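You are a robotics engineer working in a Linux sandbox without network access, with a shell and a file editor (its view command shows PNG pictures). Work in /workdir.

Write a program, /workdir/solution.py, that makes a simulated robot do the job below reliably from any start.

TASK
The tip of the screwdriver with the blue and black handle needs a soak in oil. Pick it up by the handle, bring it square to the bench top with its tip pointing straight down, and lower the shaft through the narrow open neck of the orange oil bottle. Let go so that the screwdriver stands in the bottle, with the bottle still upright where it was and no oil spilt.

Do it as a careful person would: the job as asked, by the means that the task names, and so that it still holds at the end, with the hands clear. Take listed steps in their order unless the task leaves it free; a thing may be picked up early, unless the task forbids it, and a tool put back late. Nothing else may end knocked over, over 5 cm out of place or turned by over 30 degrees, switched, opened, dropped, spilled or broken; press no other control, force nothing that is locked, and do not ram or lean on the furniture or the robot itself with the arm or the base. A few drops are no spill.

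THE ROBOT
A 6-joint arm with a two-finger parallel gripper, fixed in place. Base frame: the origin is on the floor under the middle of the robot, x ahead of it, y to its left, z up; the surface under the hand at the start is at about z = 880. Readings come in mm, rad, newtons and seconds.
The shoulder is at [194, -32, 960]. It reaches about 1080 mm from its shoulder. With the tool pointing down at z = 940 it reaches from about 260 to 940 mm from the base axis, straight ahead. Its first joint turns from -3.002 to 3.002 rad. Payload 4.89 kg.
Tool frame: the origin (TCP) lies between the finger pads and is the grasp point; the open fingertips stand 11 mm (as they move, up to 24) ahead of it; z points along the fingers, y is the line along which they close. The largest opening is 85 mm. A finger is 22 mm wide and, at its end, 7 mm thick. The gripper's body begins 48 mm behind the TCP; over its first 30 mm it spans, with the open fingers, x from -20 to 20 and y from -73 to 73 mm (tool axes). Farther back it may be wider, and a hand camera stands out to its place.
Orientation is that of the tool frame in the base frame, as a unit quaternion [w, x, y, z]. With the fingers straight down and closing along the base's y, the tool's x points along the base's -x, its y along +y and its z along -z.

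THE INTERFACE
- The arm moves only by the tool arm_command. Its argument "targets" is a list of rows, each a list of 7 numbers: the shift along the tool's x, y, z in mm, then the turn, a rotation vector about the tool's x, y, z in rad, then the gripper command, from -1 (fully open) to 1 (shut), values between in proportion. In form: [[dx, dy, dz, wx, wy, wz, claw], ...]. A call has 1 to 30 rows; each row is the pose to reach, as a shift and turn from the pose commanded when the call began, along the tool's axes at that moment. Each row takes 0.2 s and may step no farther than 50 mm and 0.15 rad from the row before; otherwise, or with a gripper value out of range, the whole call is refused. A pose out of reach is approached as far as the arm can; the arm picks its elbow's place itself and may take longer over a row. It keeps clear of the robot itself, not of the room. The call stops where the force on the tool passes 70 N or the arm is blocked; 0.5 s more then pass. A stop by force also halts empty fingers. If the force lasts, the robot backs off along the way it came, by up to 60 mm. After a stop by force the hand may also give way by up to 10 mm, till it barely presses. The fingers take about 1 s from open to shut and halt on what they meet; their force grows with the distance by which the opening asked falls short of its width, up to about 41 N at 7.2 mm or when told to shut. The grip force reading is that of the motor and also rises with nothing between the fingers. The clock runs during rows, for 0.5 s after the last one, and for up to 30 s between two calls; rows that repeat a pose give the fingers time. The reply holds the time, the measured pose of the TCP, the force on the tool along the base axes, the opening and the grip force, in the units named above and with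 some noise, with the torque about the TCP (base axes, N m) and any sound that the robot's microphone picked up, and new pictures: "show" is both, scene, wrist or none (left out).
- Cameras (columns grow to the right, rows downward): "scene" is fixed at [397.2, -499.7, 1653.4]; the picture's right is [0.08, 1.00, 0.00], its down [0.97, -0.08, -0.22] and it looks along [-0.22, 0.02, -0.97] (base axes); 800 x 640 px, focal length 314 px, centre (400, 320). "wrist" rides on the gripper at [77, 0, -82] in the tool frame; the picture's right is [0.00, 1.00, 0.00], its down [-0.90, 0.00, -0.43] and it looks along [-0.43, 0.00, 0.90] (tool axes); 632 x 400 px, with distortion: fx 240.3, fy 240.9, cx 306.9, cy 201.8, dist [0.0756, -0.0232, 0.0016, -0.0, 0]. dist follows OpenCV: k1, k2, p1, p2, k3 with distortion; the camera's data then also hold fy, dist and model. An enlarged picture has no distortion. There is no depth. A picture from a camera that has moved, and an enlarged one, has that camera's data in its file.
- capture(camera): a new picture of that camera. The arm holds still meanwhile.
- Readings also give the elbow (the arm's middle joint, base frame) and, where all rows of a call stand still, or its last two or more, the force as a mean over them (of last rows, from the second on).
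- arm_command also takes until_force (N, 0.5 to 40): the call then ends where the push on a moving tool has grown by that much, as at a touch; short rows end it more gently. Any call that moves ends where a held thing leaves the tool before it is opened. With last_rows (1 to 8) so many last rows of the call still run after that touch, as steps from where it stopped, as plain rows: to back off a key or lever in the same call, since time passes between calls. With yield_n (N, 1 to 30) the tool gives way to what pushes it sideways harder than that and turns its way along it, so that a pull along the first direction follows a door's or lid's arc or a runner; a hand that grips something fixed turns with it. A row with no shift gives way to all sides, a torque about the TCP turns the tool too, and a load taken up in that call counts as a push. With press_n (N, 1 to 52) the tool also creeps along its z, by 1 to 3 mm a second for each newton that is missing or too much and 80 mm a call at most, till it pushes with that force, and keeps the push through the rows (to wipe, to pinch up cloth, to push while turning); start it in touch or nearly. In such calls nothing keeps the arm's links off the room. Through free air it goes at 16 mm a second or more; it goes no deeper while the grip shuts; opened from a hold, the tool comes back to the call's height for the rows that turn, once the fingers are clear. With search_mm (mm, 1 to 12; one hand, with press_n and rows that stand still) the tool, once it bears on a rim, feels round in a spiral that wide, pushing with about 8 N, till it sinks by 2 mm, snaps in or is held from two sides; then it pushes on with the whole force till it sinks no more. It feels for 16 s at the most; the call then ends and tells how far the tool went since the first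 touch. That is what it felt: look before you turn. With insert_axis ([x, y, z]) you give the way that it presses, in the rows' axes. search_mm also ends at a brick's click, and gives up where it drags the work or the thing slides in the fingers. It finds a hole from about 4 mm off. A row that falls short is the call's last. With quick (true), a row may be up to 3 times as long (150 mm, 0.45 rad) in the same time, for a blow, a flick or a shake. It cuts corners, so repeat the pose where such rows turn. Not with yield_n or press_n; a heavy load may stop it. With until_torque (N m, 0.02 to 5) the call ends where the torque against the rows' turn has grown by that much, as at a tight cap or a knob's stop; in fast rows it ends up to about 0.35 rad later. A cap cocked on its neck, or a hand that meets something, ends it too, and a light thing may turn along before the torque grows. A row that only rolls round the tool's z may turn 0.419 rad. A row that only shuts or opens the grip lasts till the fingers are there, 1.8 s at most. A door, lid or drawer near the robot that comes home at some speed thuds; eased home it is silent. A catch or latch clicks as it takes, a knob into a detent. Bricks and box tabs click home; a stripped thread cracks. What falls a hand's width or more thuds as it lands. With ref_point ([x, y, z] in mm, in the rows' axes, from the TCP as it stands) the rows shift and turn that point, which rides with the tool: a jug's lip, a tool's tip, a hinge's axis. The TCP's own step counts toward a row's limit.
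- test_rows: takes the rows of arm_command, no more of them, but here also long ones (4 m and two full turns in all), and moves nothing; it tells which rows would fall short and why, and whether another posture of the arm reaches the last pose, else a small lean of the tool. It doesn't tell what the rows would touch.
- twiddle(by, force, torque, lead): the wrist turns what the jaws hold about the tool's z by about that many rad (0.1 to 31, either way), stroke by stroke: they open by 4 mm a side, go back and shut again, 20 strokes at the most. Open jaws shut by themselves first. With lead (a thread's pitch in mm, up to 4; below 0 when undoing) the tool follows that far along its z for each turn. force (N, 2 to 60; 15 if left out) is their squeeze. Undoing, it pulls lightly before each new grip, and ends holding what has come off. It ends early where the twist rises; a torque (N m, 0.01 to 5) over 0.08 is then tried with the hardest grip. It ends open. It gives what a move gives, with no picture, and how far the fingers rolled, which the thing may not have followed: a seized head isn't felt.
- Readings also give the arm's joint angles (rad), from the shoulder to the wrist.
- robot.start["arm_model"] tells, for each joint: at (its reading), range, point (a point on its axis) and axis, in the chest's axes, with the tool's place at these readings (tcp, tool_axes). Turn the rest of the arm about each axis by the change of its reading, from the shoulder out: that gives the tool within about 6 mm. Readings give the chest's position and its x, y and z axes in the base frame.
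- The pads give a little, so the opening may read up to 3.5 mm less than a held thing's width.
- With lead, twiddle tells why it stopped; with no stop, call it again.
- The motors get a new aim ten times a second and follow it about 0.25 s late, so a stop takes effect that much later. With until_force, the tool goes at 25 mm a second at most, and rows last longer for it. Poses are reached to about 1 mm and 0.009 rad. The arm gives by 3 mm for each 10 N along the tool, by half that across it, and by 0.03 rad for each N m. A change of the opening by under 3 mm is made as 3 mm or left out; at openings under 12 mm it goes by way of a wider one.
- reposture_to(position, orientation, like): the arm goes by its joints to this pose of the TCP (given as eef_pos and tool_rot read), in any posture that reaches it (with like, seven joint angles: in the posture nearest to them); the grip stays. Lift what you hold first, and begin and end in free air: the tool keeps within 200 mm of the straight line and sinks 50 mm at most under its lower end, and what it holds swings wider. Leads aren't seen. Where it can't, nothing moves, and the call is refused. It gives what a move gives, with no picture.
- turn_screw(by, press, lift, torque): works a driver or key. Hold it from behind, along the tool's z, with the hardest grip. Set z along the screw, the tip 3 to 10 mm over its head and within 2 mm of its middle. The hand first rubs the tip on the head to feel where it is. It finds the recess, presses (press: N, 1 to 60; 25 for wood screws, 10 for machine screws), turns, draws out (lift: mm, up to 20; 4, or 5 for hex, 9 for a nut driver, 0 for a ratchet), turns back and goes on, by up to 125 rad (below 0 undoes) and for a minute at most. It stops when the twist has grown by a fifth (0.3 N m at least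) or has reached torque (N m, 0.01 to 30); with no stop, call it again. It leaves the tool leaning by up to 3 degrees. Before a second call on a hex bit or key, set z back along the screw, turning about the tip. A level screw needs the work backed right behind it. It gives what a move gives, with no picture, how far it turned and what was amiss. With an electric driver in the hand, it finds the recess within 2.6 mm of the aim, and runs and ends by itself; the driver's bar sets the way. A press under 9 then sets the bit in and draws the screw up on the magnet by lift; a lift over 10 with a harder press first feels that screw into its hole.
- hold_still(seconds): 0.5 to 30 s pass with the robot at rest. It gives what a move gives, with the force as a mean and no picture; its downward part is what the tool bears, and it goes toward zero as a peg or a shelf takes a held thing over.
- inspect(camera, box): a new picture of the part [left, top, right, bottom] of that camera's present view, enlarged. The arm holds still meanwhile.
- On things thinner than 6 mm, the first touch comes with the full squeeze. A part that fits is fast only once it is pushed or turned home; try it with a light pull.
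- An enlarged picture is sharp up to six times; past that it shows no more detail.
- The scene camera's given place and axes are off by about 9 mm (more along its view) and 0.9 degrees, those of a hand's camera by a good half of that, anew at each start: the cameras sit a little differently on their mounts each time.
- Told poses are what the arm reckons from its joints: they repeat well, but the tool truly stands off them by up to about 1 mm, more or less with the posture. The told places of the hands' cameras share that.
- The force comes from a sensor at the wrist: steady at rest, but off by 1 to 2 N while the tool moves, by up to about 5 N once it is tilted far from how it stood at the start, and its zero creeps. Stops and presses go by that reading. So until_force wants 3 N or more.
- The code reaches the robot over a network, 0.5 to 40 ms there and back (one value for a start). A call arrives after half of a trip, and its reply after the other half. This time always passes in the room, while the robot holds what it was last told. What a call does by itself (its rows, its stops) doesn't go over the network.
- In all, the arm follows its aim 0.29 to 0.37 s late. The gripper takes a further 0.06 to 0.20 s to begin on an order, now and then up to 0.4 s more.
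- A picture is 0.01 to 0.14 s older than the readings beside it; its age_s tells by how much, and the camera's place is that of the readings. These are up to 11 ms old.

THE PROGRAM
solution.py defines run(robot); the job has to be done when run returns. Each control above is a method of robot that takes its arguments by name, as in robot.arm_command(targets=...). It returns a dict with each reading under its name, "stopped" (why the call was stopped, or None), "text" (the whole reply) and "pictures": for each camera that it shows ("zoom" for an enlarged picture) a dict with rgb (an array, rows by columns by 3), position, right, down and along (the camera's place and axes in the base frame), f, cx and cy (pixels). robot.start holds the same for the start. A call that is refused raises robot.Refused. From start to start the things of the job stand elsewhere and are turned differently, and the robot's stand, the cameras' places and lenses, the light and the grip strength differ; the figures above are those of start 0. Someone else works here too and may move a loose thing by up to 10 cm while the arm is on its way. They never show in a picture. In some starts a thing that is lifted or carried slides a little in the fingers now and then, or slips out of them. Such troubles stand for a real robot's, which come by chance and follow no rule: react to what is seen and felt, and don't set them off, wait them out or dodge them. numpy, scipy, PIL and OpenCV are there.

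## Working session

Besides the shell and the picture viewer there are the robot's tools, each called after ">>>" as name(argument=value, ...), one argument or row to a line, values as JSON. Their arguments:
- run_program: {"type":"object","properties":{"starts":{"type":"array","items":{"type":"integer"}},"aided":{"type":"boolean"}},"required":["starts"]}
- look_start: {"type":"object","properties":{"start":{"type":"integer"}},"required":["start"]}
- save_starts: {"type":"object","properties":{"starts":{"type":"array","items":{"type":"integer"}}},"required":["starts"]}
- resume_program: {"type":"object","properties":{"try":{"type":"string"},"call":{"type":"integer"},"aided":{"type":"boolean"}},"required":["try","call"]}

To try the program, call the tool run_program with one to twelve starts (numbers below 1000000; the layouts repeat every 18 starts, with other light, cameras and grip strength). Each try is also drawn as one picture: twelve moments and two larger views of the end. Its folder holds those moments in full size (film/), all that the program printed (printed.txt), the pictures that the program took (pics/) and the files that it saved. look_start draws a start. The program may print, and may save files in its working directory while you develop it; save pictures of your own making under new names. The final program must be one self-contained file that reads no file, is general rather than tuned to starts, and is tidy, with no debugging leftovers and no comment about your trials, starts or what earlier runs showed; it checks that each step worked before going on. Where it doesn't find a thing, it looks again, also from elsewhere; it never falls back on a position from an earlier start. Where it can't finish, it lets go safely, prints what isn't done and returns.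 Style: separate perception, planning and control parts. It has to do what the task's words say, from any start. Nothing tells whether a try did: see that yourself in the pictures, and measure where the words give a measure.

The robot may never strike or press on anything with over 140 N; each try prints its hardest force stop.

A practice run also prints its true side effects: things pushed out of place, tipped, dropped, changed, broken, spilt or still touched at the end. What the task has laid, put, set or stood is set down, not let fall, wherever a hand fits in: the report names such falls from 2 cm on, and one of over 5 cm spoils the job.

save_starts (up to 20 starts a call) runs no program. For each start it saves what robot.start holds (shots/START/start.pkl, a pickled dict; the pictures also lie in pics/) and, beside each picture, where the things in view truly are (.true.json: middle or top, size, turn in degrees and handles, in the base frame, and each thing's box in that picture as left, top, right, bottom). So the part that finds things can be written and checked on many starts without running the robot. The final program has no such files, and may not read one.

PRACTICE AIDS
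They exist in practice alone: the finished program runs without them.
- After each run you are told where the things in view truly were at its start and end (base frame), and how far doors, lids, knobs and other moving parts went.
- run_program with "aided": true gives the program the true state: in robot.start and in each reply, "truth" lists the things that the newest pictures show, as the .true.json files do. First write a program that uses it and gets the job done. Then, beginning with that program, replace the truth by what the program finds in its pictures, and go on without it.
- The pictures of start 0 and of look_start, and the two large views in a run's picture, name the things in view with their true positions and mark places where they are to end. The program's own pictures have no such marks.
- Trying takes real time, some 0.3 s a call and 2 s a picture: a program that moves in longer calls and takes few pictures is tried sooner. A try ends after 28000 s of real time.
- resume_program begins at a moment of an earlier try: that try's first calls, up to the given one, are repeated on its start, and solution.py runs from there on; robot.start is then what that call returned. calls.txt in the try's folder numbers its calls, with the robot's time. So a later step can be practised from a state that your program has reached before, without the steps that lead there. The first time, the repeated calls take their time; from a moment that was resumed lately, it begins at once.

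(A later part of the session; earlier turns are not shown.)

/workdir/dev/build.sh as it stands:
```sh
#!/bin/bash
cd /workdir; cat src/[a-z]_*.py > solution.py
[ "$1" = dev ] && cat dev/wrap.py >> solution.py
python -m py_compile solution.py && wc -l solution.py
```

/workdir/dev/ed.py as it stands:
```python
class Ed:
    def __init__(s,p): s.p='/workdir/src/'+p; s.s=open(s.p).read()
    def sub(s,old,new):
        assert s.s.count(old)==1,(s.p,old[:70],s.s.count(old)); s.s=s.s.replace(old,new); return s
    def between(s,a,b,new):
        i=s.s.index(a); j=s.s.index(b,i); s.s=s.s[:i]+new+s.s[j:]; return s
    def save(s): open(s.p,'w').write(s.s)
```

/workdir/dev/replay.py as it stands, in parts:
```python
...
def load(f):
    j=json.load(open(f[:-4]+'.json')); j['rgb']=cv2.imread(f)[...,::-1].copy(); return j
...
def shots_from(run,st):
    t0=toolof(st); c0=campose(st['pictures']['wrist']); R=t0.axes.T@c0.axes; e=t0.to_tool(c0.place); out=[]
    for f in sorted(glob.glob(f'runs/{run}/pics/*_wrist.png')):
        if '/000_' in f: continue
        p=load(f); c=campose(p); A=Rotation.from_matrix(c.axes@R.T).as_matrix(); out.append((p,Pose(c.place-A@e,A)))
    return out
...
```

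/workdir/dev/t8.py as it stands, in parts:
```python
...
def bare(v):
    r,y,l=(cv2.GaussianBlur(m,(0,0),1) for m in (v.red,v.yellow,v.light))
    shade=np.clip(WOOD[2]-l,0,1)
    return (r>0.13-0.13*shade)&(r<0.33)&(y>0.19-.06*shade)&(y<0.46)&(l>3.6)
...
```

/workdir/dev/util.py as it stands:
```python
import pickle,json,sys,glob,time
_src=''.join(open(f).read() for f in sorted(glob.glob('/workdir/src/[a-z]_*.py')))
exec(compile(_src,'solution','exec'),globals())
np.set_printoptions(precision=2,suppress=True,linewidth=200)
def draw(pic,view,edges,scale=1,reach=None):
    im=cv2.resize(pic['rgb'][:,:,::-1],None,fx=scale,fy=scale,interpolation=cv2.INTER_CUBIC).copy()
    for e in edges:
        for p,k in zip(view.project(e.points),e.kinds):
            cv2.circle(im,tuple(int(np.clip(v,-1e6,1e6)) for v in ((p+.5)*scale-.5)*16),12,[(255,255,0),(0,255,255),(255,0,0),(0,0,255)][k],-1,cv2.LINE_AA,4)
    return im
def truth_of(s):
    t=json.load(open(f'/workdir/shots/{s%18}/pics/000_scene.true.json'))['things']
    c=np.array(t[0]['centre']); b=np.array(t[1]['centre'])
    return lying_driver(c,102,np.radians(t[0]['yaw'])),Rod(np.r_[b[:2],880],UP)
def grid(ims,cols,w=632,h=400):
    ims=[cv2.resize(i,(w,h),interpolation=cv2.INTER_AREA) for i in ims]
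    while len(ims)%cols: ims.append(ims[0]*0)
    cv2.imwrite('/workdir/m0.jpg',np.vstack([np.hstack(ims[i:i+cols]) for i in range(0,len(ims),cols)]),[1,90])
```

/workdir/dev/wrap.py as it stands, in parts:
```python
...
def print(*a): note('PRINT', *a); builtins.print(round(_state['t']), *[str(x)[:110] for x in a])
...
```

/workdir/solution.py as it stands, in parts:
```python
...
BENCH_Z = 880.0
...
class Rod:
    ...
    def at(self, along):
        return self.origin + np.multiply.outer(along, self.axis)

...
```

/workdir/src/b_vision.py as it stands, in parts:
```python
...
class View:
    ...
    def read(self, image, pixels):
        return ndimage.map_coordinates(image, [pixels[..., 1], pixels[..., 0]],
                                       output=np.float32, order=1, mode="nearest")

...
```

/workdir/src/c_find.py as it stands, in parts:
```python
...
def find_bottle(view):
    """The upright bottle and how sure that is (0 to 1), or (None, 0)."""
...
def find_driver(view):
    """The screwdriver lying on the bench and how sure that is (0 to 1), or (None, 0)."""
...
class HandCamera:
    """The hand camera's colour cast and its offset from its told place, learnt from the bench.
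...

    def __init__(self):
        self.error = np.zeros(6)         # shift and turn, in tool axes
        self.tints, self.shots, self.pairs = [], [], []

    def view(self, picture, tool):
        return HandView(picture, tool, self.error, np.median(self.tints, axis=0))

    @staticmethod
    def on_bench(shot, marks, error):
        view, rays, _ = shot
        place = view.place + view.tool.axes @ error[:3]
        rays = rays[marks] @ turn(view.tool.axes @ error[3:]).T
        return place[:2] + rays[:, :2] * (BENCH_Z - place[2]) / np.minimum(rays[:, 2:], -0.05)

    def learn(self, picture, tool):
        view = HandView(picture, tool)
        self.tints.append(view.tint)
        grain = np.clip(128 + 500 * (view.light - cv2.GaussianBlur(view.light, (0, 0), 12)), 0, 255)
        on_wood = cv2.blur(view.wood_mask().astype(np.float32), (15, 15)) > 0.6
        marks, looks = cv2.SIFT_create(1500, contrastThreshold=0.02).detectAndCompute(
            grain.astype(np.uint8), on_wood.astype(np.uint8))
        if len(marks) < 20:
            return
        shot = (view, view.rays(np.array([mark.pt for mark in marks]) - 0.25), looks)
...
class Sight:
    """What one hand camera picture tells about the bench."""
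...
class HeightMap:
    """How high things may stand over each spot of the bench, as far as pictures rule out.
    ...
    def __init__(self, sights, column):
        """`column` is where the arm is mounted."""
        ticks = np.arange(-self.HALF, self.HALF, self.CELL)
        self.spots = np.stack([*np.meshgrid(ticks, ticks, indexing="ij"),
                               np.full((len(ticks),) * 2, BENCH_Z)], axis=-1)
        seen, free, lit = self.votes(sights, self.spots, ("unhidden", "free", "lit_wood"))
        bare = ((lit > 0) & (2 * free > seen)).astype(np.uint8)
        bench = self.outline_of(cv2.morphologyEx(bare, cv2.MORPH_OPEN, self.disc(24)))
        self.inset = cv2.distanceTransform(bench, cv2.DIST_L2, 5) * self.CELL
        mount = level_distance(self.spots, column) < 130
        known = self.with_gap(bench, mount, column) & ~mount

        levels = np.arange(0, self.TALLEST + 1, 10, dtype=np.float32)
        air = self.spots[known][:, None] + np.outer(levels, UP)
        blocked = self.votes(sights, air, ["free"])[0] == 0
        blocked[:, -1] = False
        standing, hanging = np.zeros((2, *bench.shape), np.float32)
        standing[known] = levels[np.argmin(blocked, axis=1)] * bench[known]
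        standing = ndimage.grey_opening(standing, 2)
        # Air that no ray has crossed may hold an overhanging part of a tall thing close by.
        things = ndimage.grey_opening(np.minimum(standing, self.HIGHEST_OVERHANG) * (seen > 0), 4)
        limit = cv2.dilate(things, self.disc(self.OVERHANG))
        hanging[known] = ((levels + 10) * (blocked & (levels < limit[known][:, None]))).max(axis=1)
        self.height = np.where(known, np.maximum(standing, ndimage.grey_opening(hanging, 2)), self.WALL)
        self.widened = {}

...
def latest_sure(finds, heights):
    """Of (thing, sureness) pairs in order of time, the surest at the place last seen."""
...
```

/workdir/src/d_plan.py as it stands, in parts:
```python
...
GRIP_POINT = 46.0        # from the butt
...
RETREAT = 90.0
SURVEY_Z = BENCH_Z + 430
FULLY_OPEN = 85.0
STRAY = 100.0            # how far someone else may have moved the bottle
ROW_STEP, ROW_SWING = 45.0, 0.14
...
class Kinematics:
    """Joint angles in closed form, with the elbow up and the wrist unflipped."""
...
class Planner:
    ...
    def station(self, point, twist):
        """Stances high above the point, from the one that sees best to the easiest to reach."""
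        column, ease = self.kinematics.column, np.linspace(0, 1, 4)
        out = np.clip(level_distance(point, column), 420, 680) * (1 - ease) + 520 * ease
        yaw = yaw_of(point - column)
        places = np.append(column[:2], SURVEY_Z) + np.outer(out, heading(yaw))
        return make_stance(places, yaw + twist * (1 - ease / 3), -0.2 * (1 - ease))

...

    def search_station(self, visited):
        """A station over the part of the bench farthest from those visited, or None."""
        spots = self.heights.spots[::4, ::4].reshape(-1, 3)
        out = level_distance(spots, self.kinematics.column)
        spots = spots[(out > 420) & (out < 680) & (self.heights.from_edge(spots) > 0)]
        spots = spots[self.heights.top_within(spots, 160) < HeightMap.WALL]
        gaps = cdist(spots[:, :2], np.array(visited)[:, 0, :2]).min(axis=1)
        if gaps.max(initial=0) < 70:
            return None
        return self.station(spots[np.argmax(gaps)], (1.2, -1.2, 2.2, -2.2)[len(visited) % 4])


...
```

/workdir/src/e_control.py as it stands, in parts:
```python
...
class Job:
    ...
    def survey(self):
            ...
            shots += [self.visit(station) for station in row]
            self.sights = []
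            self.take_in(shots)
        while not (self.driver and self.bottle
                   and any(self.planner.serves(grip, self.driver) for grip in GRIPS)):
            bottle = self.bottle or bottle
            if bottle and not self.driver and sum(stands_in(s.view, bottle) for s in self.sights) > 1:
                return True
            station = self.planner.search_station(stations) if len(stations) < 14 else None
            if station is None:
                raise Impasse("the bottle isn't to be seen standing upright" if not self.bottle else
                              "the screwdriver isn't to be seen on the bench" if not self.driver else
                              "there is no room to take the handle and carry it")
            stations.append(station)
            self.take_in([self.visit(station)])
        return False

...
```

View /workdir/m0.jpg

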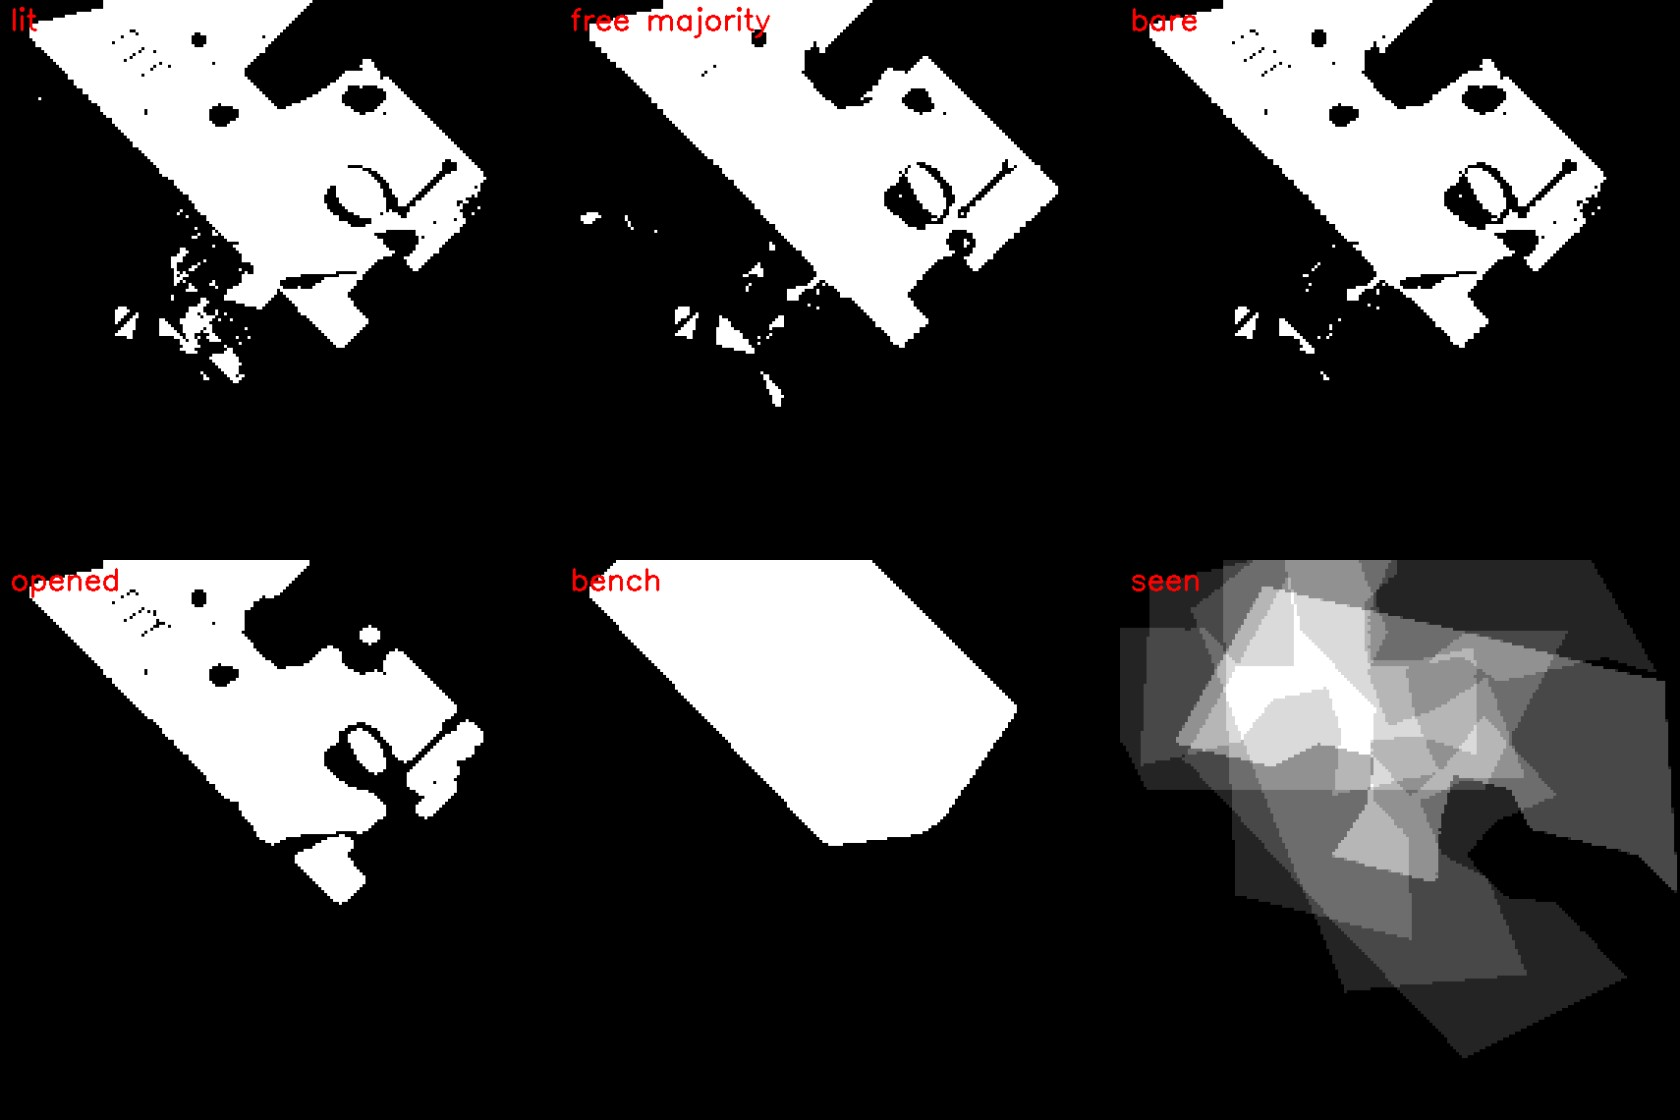

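```bash
cd /workdir && ls runs | sed 's/_start.*//' | uniq -c | tail -14; ls runs/*/trace.pkl | wc -l; ls runs/024_start1008 runs/024_start1008/pics | head -50; cat runs/024_start1008/pics/000_wrist.json; head -12 runs/024_start1008/calls.txt | cut -c1-200; cat dev/maps.py; cat dev/wrap.py; nproc
```

```text
      9 013
      3 014
      1 015
      5 016
      6 017
      6 018
     12 019
     12 020
     10 021
     10 022
      8 023
     12 024
     12 025
      1 026
89
runs/024_start1008:
calls.txt
film
film.png
pics
printed.txt
solution.py

runs/024_start1008/pics:
000_scene.json
000_scene.png
000_wrist.json
000_wrist.png
001_wrist.json
001_wrist.png
002_scene.json
002_scene.png
005_wrist.json
005_wrist.png
008_wrist.json
008_wrist.png
012_wrist.json
012_wrist.png
016_wrist.json
016_wrist.png
019_wrist.json
019_wrist.png
022_wrist.json
022_wrist.png
027_wrist.json
027_wrist.png
031_wrist.json
031_wrist.png
034_wrist.json
034_wrist.png
039_wrist.json
039_wrist.png
040_zoom.json
040_zoom.png
043_wrist.json
043_wrist.png
052_wrist.json
052_wrist.png
{"position": [20.9, -475.9, 1247.4], "right": [-0.0004, 1.0, 0.002], "down": [0.9029, -0.0005, 0.43], "along": [0.43, 0.0019, -0.9029], "f": 240.3, "cx": 306.9, "cy": 201.8, "fy": 240.9, "dist": [0.0756, -0.0232, 0.0016, -0.0, 0], "model": "radial", "age_s": 0.053}1 0.1 s capture
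2 0.2 s capture
3 0.8 s test_rows
4 2.8 s arm_command
5 2.8 s capture
6 3.0 s test_rows
7 4.7 s arm_command
8 4.7 s capture
9 4.8 s test_rows
10 6.4 s arm_command
11 6.5 s capture
12 8.6 s test_rows
exec(open('dev/util.py').read())
def mapim(m,route=None,label=''):
    h=m['height'].astype(float); im=cv2.applyColorMap(np.clip(h*255/300,0,255).astype('u1'),cv2.COLORMAP_TURBO); im[h>1000]=90; im[(h==0)]=(200,220,230); im[(h==0)&(m['inset']==0)]=255
    k=3; im=cv2.resize(im,None,fx=k,fy=k,interpolation=cv2.INTER_NEAREST)
    P=lambda p:(int((p[1]+1280)/8*k+k/2),int((p[0]+1280)/8*k+k/2))
    if m['driver']: r=Rod(**m['driver']); cv2.line(im,P(r.at(0.)),P(r.at(204.)),(0,0,0),1); cv2.line(im,P(r.at(0.)),P(r.at(100.)),(0,0,0),8)
    if m['bottle']: cv2.circle(im,P(m['bottle']['origin']),12,(0,120,255),2)
    if route is not None:
        for s in route[::3]: cv2.line(im,P(s),P(s[:3]+50*heading(s[3])),(0,160,0)); cv2.circle(im,P(s),2,(0,0,255),-1)
    im=im[380:960,60:720].copy(); cv2.putText(im,label,(5,20),0,.6,(0,0,255),2); return im
if __name__=='__main__':
    ims=[]
    for a in sys.argv[1:]:
        run,_,k=a.partition(':'); st,L=pickle.load(open(f'runs/{run}/trace.pkl','rb')); idx=[i for i,e in enumerate(L) if e[0]=='map']; i=idx[int(k or 0)]
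        nxt=[e for e in L[i+1:] if e[0] in('map','route')]
        ims.append(mapim(L[i][2],nxt[0][2] if nxt and nxt[0][0]=='route' else None,a))
    grid(ims,3,560,492)


# ---------------- development tracing ----------------
import pickle, time, traceback, builtins
np.set_printoptions(precision=1, suppress=True, linewidth=200)
_notes = open('notes.txt', 'w'); _log = []; _state = {'t': 0, 'truth': {}, 'depth': 0}
def note(*a): _notes.write(' '.join(map(str, a)) + '\n'); _notes.flush()
def print(*a): note('PRINT', *a); builtins.print(round(_state['t']), *[str(x)[:110] for x in a])
class _Spy:
    def __init__(s, r): s._r = r; s.start = r.start; s.Refused = r.Refused
    def __getattr__(s, name):
        def call(**kw):
            r = getattr(s._r, name)(**kw); _log.append((name, kw, r)); _state['t'] = r.get('t', _state['t'])
            for t in r.get('truth') or []: _state['truth'][t['name']] = t
            if name == 'arm_command':
                note(f"   #{len(_log)} t={r['t']} rows={len(kw['targets'])}", r['eef_pos'], 'open', r['opening'], 'F', r['force'], (r['stopped'] or '')[:70], 'THUD' if 'thud' in r['text'] else '')
            if name == 'test_rows' and r.get('would fall short'): note('   test_rows', r['text'][:20], r['text'][r['text'].find('('):][:70])
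            return r
        return call
def _trace(cls, name):
    f = getattr(cls, name)
    def g(self, *a, **k):
        t0 = time.process_time()
        if name in ('survey', 'approach', 'grasp', 'insert', 'lay_down', 'let_go', 'clear_hand', 'lower_in'): note(name)
        if name == 'go' and a[0] is not None: _log.append(('route', {}, a[0]))
        r = f(self, *a, **k); T = _state['truth']; sd, b = T.get('cross screwdriver'), T.get('oil bottle')
        if name == 'take_in':
            note(' take_in mount', self.camera.error[:3], np.degrees(self.camera.error[3:]), 'driver', r[0] and (r[0].at(45.5), round(np.degrees(yaw_of(r[0].axis)))), sd and (sd['handles'], sd['yaw'], sd['tilt']), 'bottle', r[1] and r[1].origin, b and b['centre'])
            _log.append(('map', {}, dict(height=self.planner.heights.height.astype('i2'), inset=self.planner.heights.inset.astype('i2'), driver=self.driver and vars(self.driver), bottle=self.bottle and vars(self.bottle))))
        if name == 'plan_pick': note(' pick', r and (round(np.degrees(r[0].lean)), r[0].opening, r[0].margin, r[0].backward, r[0].direct), f'{time.process_time()-t0:.2f}s')
        if name.startswith('routes_to') and _state.get('job') and _state['job'].held: note(' ', name, len(r), r and (r[0][0], r[0][-1], 'zmax', r[0][:, 2].max().round()), f'{time.process_time()-t0:.2f}s')
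        if name == 'find_moved_bottle': note('PRINT refound', self.bottle.origin, b and b['centre'])
        if name == 'sight_mouth':
            d = self.held.in_base(self.arm.tool); tr = ''
            if sd:
                c = np.array(sd['centre'], float); h = np.array(sd['handles'][0]); tr = (Rod(h, unit(c - h)).in_tool(self.arm.tool).origin, sd['tilt'])
            note(' sight', r, 'held', self.held.at(45.5), np.degrees([np.arctan2(self.held.axis[2], -self.held.axis[0]), self.held.axis[1]]), tr, 'tip-mouth', d.at(204.) - self.bottle.at(94.), 'tilt', np.degrees(np.arccos(-d.axis[2])).round(1), 'bottle', self.bottle.origin, b and b['centre'], f'{time.process_time()-t0:.2f}s')
        if name in ('lower_in', 'stands_in_bottle'): note(' ', name, r)
        return r
    setattr(cls, name, g)
for _n in 'survey approach grasp insert lay_down let_go clear_hand take_in go plan_pick sight_mouth lower_in find_moved_bottle'.split(): _trace(Job, _n)
for _n in 'routes_to_bottle routes_to_free_spot'.split(): _trace(Planner, _n)
def _wrapfit(name):
    f = globals()[name]
    def g(*a, **k):
        r = f(*a, **k); note('    ', name, round(float(r[1]), 2)); return r
    globals()[name] = g
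for _n in ('fit_held_driver', 'fit_bottle_past_driver', 'fit_standing_driver'): _wrapfit(_n)
_init = Job.__init__
def _init2(self, robot): _init(self, robot); _state['job'] = self
Job.__init__ = _init2
_run = run
def run(robot):
    try: _run(_Spy(robot))
    except Exception: note(traceback.format_exc()); builtins.print(traceback.format_exc()[-600:])
    finally: pickle.dump((robot.start, _log), open('trace.pkl', 'wb'))
2
```

```bash
cd /workdir && cat > dev/votes.py <<'EOF'
exec(open('dev/replay.py').read().rsplit('if __name__',1)[0])
import os
part=int(sys.argv[1])
runs=sorted(os.path.basename(r) for r in glob.glob('runs/02[0-5]_*'))
os.makedirs('dev/votes',exist_ok=True)
for run in runs[part::2]:
    if os.path.exists(f'dev/votes/{run}.pkl'): continue
    s=int(run.split('start')[1])
    tr=f'runs/{run}/trace.pkl'
    st=pickle.load(open(tr,'rb'))[0] if os.path.exists(tr) else pickle.load(open(f'shots/{s%18}/start.pkl','rb'))
    shots=shots_from(run,st)[:7]
    cam=HandCamera()
    for sh in shots[:6]: cam.learn(*sh)
    views=[cam.view(*sh) for sh in shots]; finds=[(find_driver(v),find_bottle(v)) for v in views]
    S=[Sight(v,d[0],b[0]) for v,(d,b) in zip(views,finds)]
    K=Kinematics(st); H=HeightMap(S,K.column)
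    votes=H.votes(S,H.spots,("unhidden","free","lit_wood")).astype('i1')
    d,b=(latest_sure(f,H) for f in zip(*finds))
    pickle.dump(dict(votes=votes,driver=d and vars(d),bottle=b and vars(b),bench=H.inset>0,layout=s%18),open(f'dev/votes/{run}.pkl','wb'))
EOF
export OMP_NUM_THREADS=1; (python3 dev/votes.py 0 & python3 dev/votes.py 1; wait); ls dev/votes | wc -l
```

```text
64
```

```bash
cd /workdir && cat > dev/outl.py <<'EOF'
exec(open('dev/util.py').read())
import os
disc=lambda r: cv2.getStructuringElement(cv2.MORPH_ELLIPSE,(2*round(r/8)+1,)*2)
def hull(m):
    b=np.zeros(m.shape,np.uint8)
    if m.any(): cv2.fillConvexPoly(b,cv2.convexHull(cv2.findNonZero(m.astype(np.uint8))),1)
    return b>0
def big(m):
    _,l,s,_=cv2.connectedComponentsWithStats(m.astype(np.uint8)); a=np.append(0,s[1:,-1]); return (a>0.15*a.max())[l]
op=lambda m: cv2.morphologyEx(m.astype(np.uint8),cv2.MORPH_OPEN,disc(24))>0
def variants(seen,free,lit):
    clear=2*free>seen; bare=op(clear&(lit>0))
    return [hull(big(bare)), hull(big(op(clear))&bare), hull(big(cv2.dilate(bare.astype(np.uint8),disc(16)))&bare)]
D={os.path.basename(f)[:-4]:pickle.load(open(f,'rb')) for f in sorted(glob.glob('dev/votes/*.pkl'))}
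rows=[]
for k,d in D.items():
    seen,free,lit=d['votes'].astype(int); V=variants(seen,free,lit); d['V']=V
    rows.append((max((v&~V[0]).sum() for v in V[1:]),k,[int((v&~V[0]).sum()) for v in V[1:]],[int((~v&V[0]).sum()) for v in V[1:]]))
rows.sort(reverse=True); ims=[]
for r in rows[:16]: print(r)
for _,k,_,_ in rows[:12]:
    d=D[k]; seen,free,lit=d['votes'].astype(int); im=np.zeros((*seen.shape,3),np.uint8); im[seen>0]=50; im[2*free>seen]=130; im[(2*free>seen)&(lit>0)]=220
    im=cv2.resize(im,None,fx=3,fy=3,interpolation=cv2.INTER_NEAREST)
    for v,c,w in zip(d['V'][::-1],[(255,100,0),(0,200,0),(0,0,255)],(7,4,1)):
        cs,_=cv2.findContours(v.astype(np.uint8),cv2.RETR_EXTERNAL,cv2.CHAIN_APPROX_SIMPLE); cv2.drawContours(im,[c_*3+1 for c_ in cs],-1,c,w)
    im=im[330:960,30:800].copy(); cv2.putText(im,k,(5,30),0,1,(0,255,255),2); ims.append(im)
grid(ims,4,460,376)
EOF
python3 dev/outl.py
```

```text
(np.int64(1238), '025_start1024', [676, 1238], [0, 0])
(np.int64(510), '020_start46', [510, 510], [0, 0])
(np.int64(423), '022_start61', [423, 343], [0, 0])
(np.int64(391), '025_start1021', [391, 391], [0, 0])
(np.int64(361), '020_start44', [361, 361], [0, 0])
(np.int64(348), '023_start62', [348, 348], [0, 0])
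(np.int64(322), '025_start31337', [322, 322], [0, 0])
(np.int64(319), '022_start53', [319, 319], [0, 0])
(np.int64(309), '022_start57', [0, 309], [0, 0])
(np.int64(299), '020_start36', [299, 299], [0, 0])
(np.int64(282), '020_start39', [0, 282], [0, 0])
(np.int64(279), '021_start57', [0, 279], [0, 0])
(np.int64(274), '021_start51', [274, 274], [0, 0])
(np.int64(268), '021_start54', [268, 268], [0, 0])
(np.int64(261), '025_start47123', [261, 261], [0, 0])
(np.int64(257), '022_start54', [257, 257], [0, 0])
```

View /workdir/m0.jpg

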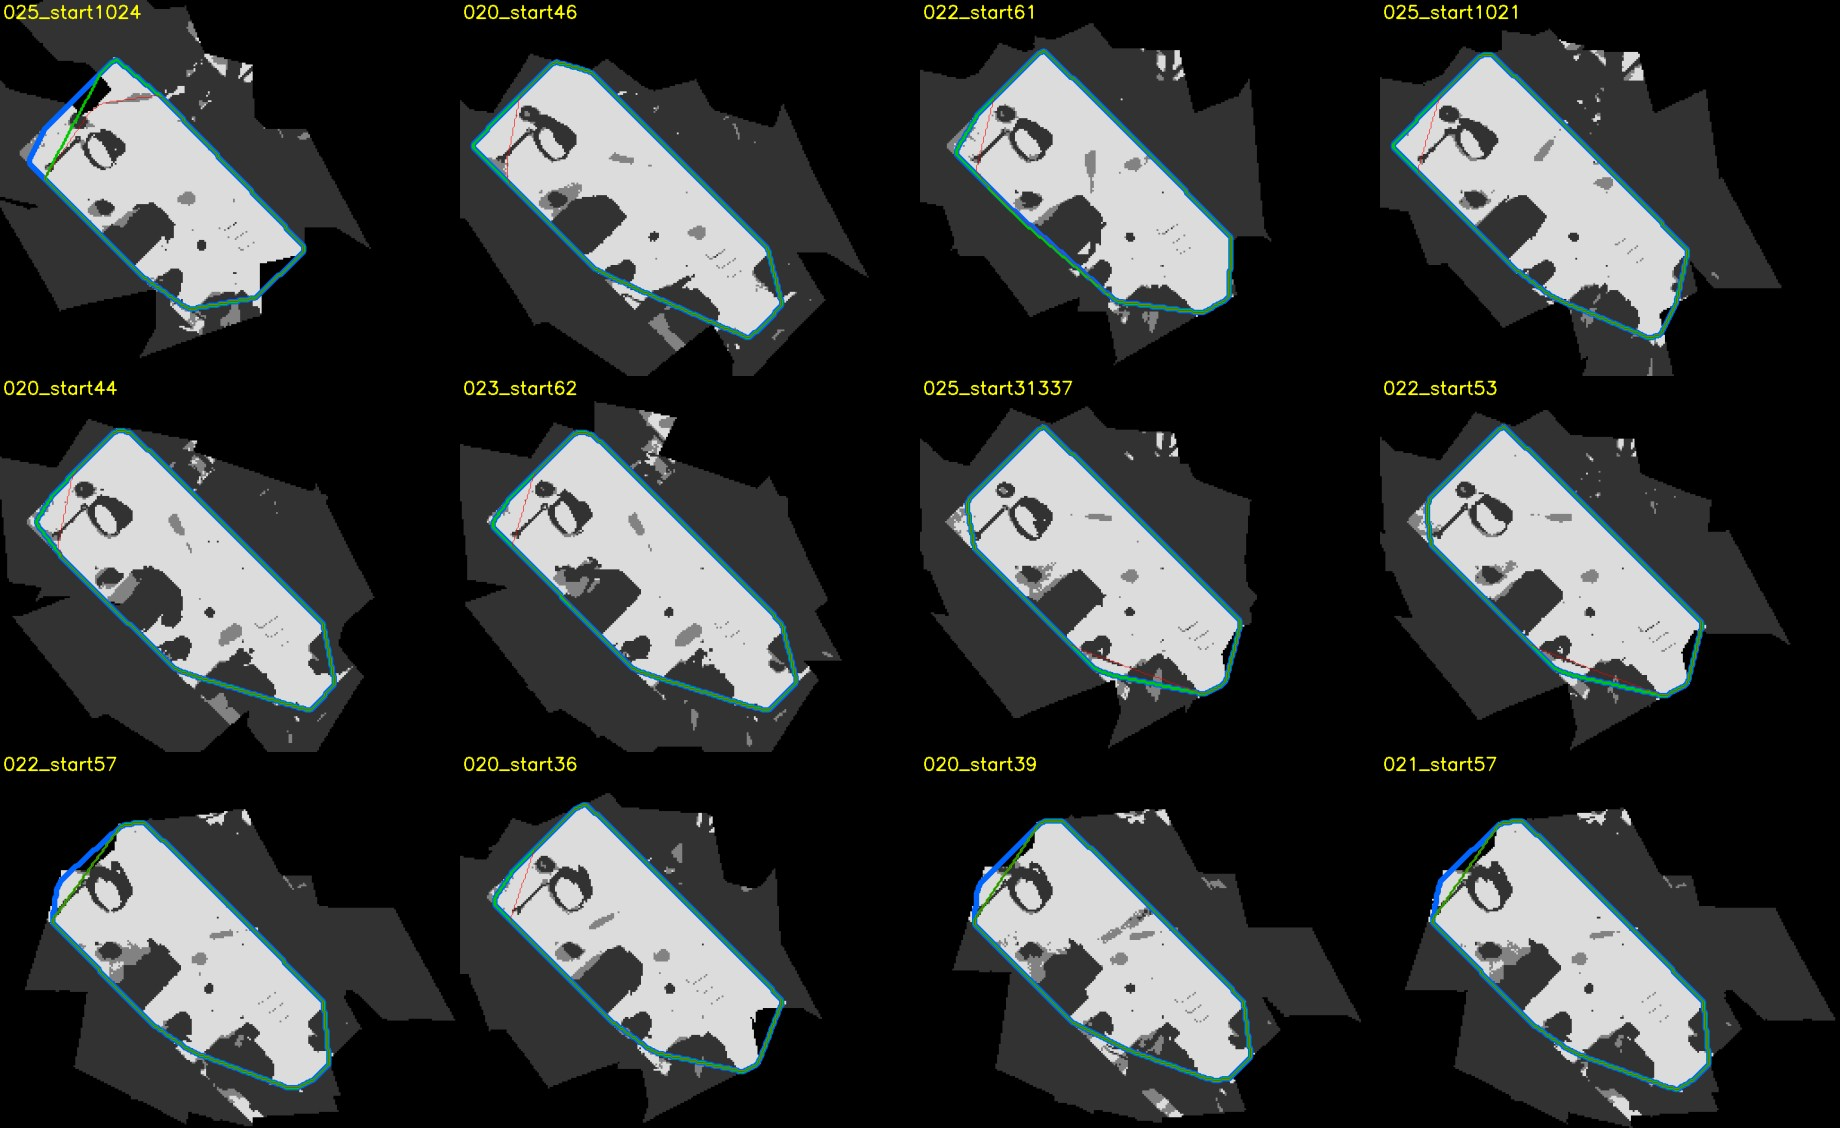

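```bash
cd /workdir && cat > dev/outl2.py <<'EOF'
exec(open('dev/outl.py').read().split("rows=[]")[0])
for r in (0,16,24,32):
    W=[]
    for k,d in D.items():
        seen,free,lit=d['votes'].astype(int); bare=op((2*free>seen)&(lit>0))
        h=hull(big(cv2.dilate(bare.astype(np.uint8),disc(r)))&bare)
        (_,_),(a,b),_=cv2.minAreaRect(cv2.findNonZero(h.astype(np.uint8))); W.append((min(a,b)*8,max(a,b)*8,h.sum()*64/1e6))
    W=np.array(W); print(r,'depth',np.percentile(W[:,0],[0,50,90,100]),'length',np.percentile(W[:,1],[0,50,100]),'area',np.percentile(W[:,2],[0,50,100]), list(D)[W[:,0].argmax()])
EOF
python3 dev/outl2.py
```

```text
0 depth [605.28 616.6  622.25 627.91] length [1114.4  1380.27 1499.07] area [0.63 0.75 0.81] 025_start1024
16 depth [605.28 616.6  622.25 627.91] length [1204.91 1380.27 1499.07] area [0.64 0.76 0.83] 025_start1024
24 depth [605.28 616.6  622.25 627.91] length [1204.91 1380.27 1499.07] area [0.64 0.76 0.83] 025_start1024
32 depth [605.28 616.6  622.25 627.91] length [1204.91 1380.27 1499.07] area [0.64 0.76 0.83] 025_start1024
```

```bash
cd /workdir && python3 - <<'EOF'
exec(open('dev/ed.py').read())
Ed('c_find.py').sub('''        bare = ((lit > 0) & (2 * free > seen)).astype(np.uint8)
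        bench = self.outline_of(cv2.morphologyEx(bare, cv2.MORPH_OPEN, self.disc(24)))
''','''        bench = self.outline_of((lit > 0) & (2 * free > seen))
''').sub('''    @staticmethod
    def outline_of(bare):
        """The convex outline of the bare patches that are not stray ones, filled."""
        _, labels, stats, _ = cv2.connectedComponentsWithStats(bare)
        areas = np.append(0, stats[1:, -1])
        bench = np.zeros_like(bare)
        if areas.any():
            cells = cv2.findNonZero((areas > 0.15 * areas.max()).astype(np.uint8)[labels])
''','''    def outline_of(self, bare):
        """The convex outline of the bare patches that are not stray ones, filled.

        Patches that are parted only by a narrow thing count as one.
        """
        bare = cv2.morphologyEx(bare.astype(np.uint8), cv2.MORPH_OPEN, self.disc(24))
        _, labels, stats, _ = cv2.connectedComponentsWithStats(cv2.dilate(bare, self.disc(24)))
        areas = np.append(0, stats[1:, -1])
        bench = np.zeros_like(bare)
        if areas.any():
            cells = cv2.findNonZero(bare * (areas > 0.15 * areas.max())[labels])
''').save()
Ed('d_plan.py').sub('''    def search_station(self, visited):
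        """A station over the part of the bench farthest from those visited, or None."""
''','''    def search_station(self, visited, driver):
        """A station for one more look, or None if no more will help.

        Once both things are found, the first few look for room round the screwdriver. The
        others are over the part of the bench farthest from those visited.
        """
        twist = (1.2, -1.2, 2.2, -2.2)[len(visited) % 4]
        if driver and self.bottle and len(visited) < 10:
            return self.station(driver.at(GRIP_POINT), twist)
''').sub('''        if gaps.max(initial=0) < 70:
            return None
        return self.station(spots[np.argmax(gaps)], (1.2, -1.2, 2.2, -2.2)[len(visited) % 4])
''','''        if len(visited) >= MOST_STATIONS or gaps.max(initial=0) < 70:
            return None
        return self.station(spots[np.argmax(gaps)], twist)
''').sub('''SURVEY_Z = BENCH_Z + 430
''','''SURVEY_Z = BENCH_Z + 430
MOST_STATIONS = 16       # places from which one survey may look
''').save()
Ed('e_control.py').sub('''self.planner.search_station(stations) if len(stations) < 14 else None''','''self.planner.search_station(stations, self.driver)''').save()
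EOF
python3 dev/replay.py && bash dev/build.sh && diff dev/final_v1.py solution.py
```

```text
7 [ 320.86 -614.88 1310.66   -3.38   -0.2 ] [0.0, 0.98, 0.93, 0.77, 0.0, 0.99, 0.99] [0.72, 0.86, 0.74, 0.81, 0.62, 0.83, 0.82] [(15, 62, 10, True), (15, 48, 10, True), (0, 62, 10, False)] 42
8 [ 610.47   32.64 1310.77   -4.03   -0.2 ] [0.0, 0.98, 0.93, 0.77, 0.0, 0.99, 0.99, 0.0] [0.72, 0.86, 0.74, 0.81, 0.62, 0.83, 0.82, 0.79] [(15, 62, 10, True), (15, 48, 10, True), (0, 62, 10, False)] 42
9 [ 704.46 -190.41 1309.74   -2.49   -0.2 ] [0.0, 0.98, 0.93, 0.77, 0.0, 0.99, 0.99, 0.0, 0.0] [0.72, 0.86, 0.74, 0.81, 0.62, 0.83, 0.82, 0.79, 0.79] [(15, 62, 10, True), (15, 48, 10, True), (0, 62, 10, False)] 42
10 [ 480.31 -128.57 1308.92    0.9    -0.2 ] [0.0, 0.98, 0.93, 0.77, 0.0, 0.99, 0.99, 0.0, 0.0, 0.0] [0.72, 0.86, 0.74, 0.81, 0.62, 0.83, 0.82, 0.79, 0.79, 0.82] [(15, 62, 10, True), (15, 48, 10, True), (0, 62, 10, False)] 42
11 [ 385.29 -479.06 1310.54   -2.18   -0.2 ] [0.0, 0.98, 0.93, 0.77, 0.0, 0.99, 0.99, 0.0, 0.0, 0.0, 0.0] [0.72, 0.86, 0.74, 0.81, 0.62, 0.83, 0.82, 0.79, 0.79, 0.82, 0.74] [(15, 62, 10, True), (15, 48, 10, True), (0, 62, 10, False)] 42
1520 solution.py
658,659c658
<         bare = ((lit > 0) & (2 * free > seen)).astype(np.uint8)
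<         bench = self.outline_of(cv2.morphologyEx(bare, cv2.MORPH_OPEN, self.disc(24)))
---
>         bench = self.outline_of((lit > 0) & (2 * free > seen))
692,695c691,697
<     @staticmethod
<     def outline_of(bare):
<         """The convex outline of the bare patches that are not stray ones, filled."""
<         _, labels, stats, _ = cv2.connectedComponentsWithStats(bare)
---
>     def outline_of(self, bare):
>         """The convex outline of the bare patches that are not stray ones, filled.
> 
>         Patches that are parted only by a narrow thing count as one.
>         """
>         bare = cv2.morphologyEx(bare.astype(np.uint8), cv2.MORPH_OPEN, self.disc(24))
>         _, labels, stats, _ = cv2.connectedComponentsWithStats(cv2.dilate(bare, self.disc(24)))
699c701
<             cells = cv2.findNonZero((areas > 0.15 * areas.max()).astype(np.uint8)[labels])
---
>             cells = cv2.findNonZero(bare * (areas > 0.15 * areas.max())[labels])
754a757
> MOST_STATIONS = 16       # places from which one survey may look
1086,1087c1089,1097
<     def search_station(self, visited):
<         """A station over the part of the bench farthest from those visited, or None."""
---
>     def search_station(self, visited, driver):
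>         """A station for one more look, or None if no more will help.
> 
>         Once both things are found, the first few look for room round the screwdriver. The
>         others are over the part of the bench farthest from those visited.
>         """
>         twist = (1.2, -1.2, 2.2, -2.2)[len(visited) % 4]
>         if driver and self.bottle and len(visited) < 10:
>             return self.station(driver.at(GRIP_POINT), twist)
1093c1103
<         if gaps.max(initial=0) < 70:
---
>         if len(visited) >= MOST_STATIONS or gaps.max(initial=0) < 70:
1095c1105
<         return self.station(spots[np.argmax(gaps)], (1.2, -1.2, 2.2, -2.2)[len(visited) % 4])
---
>         return self.station(spots[np.argmax(gaps)], twist)
1262c1272
<             station = self.planner.search_station(stations) if len(stations) < 14 else None
---
>             station = self.planner.search_station(stations, self.driver)
```

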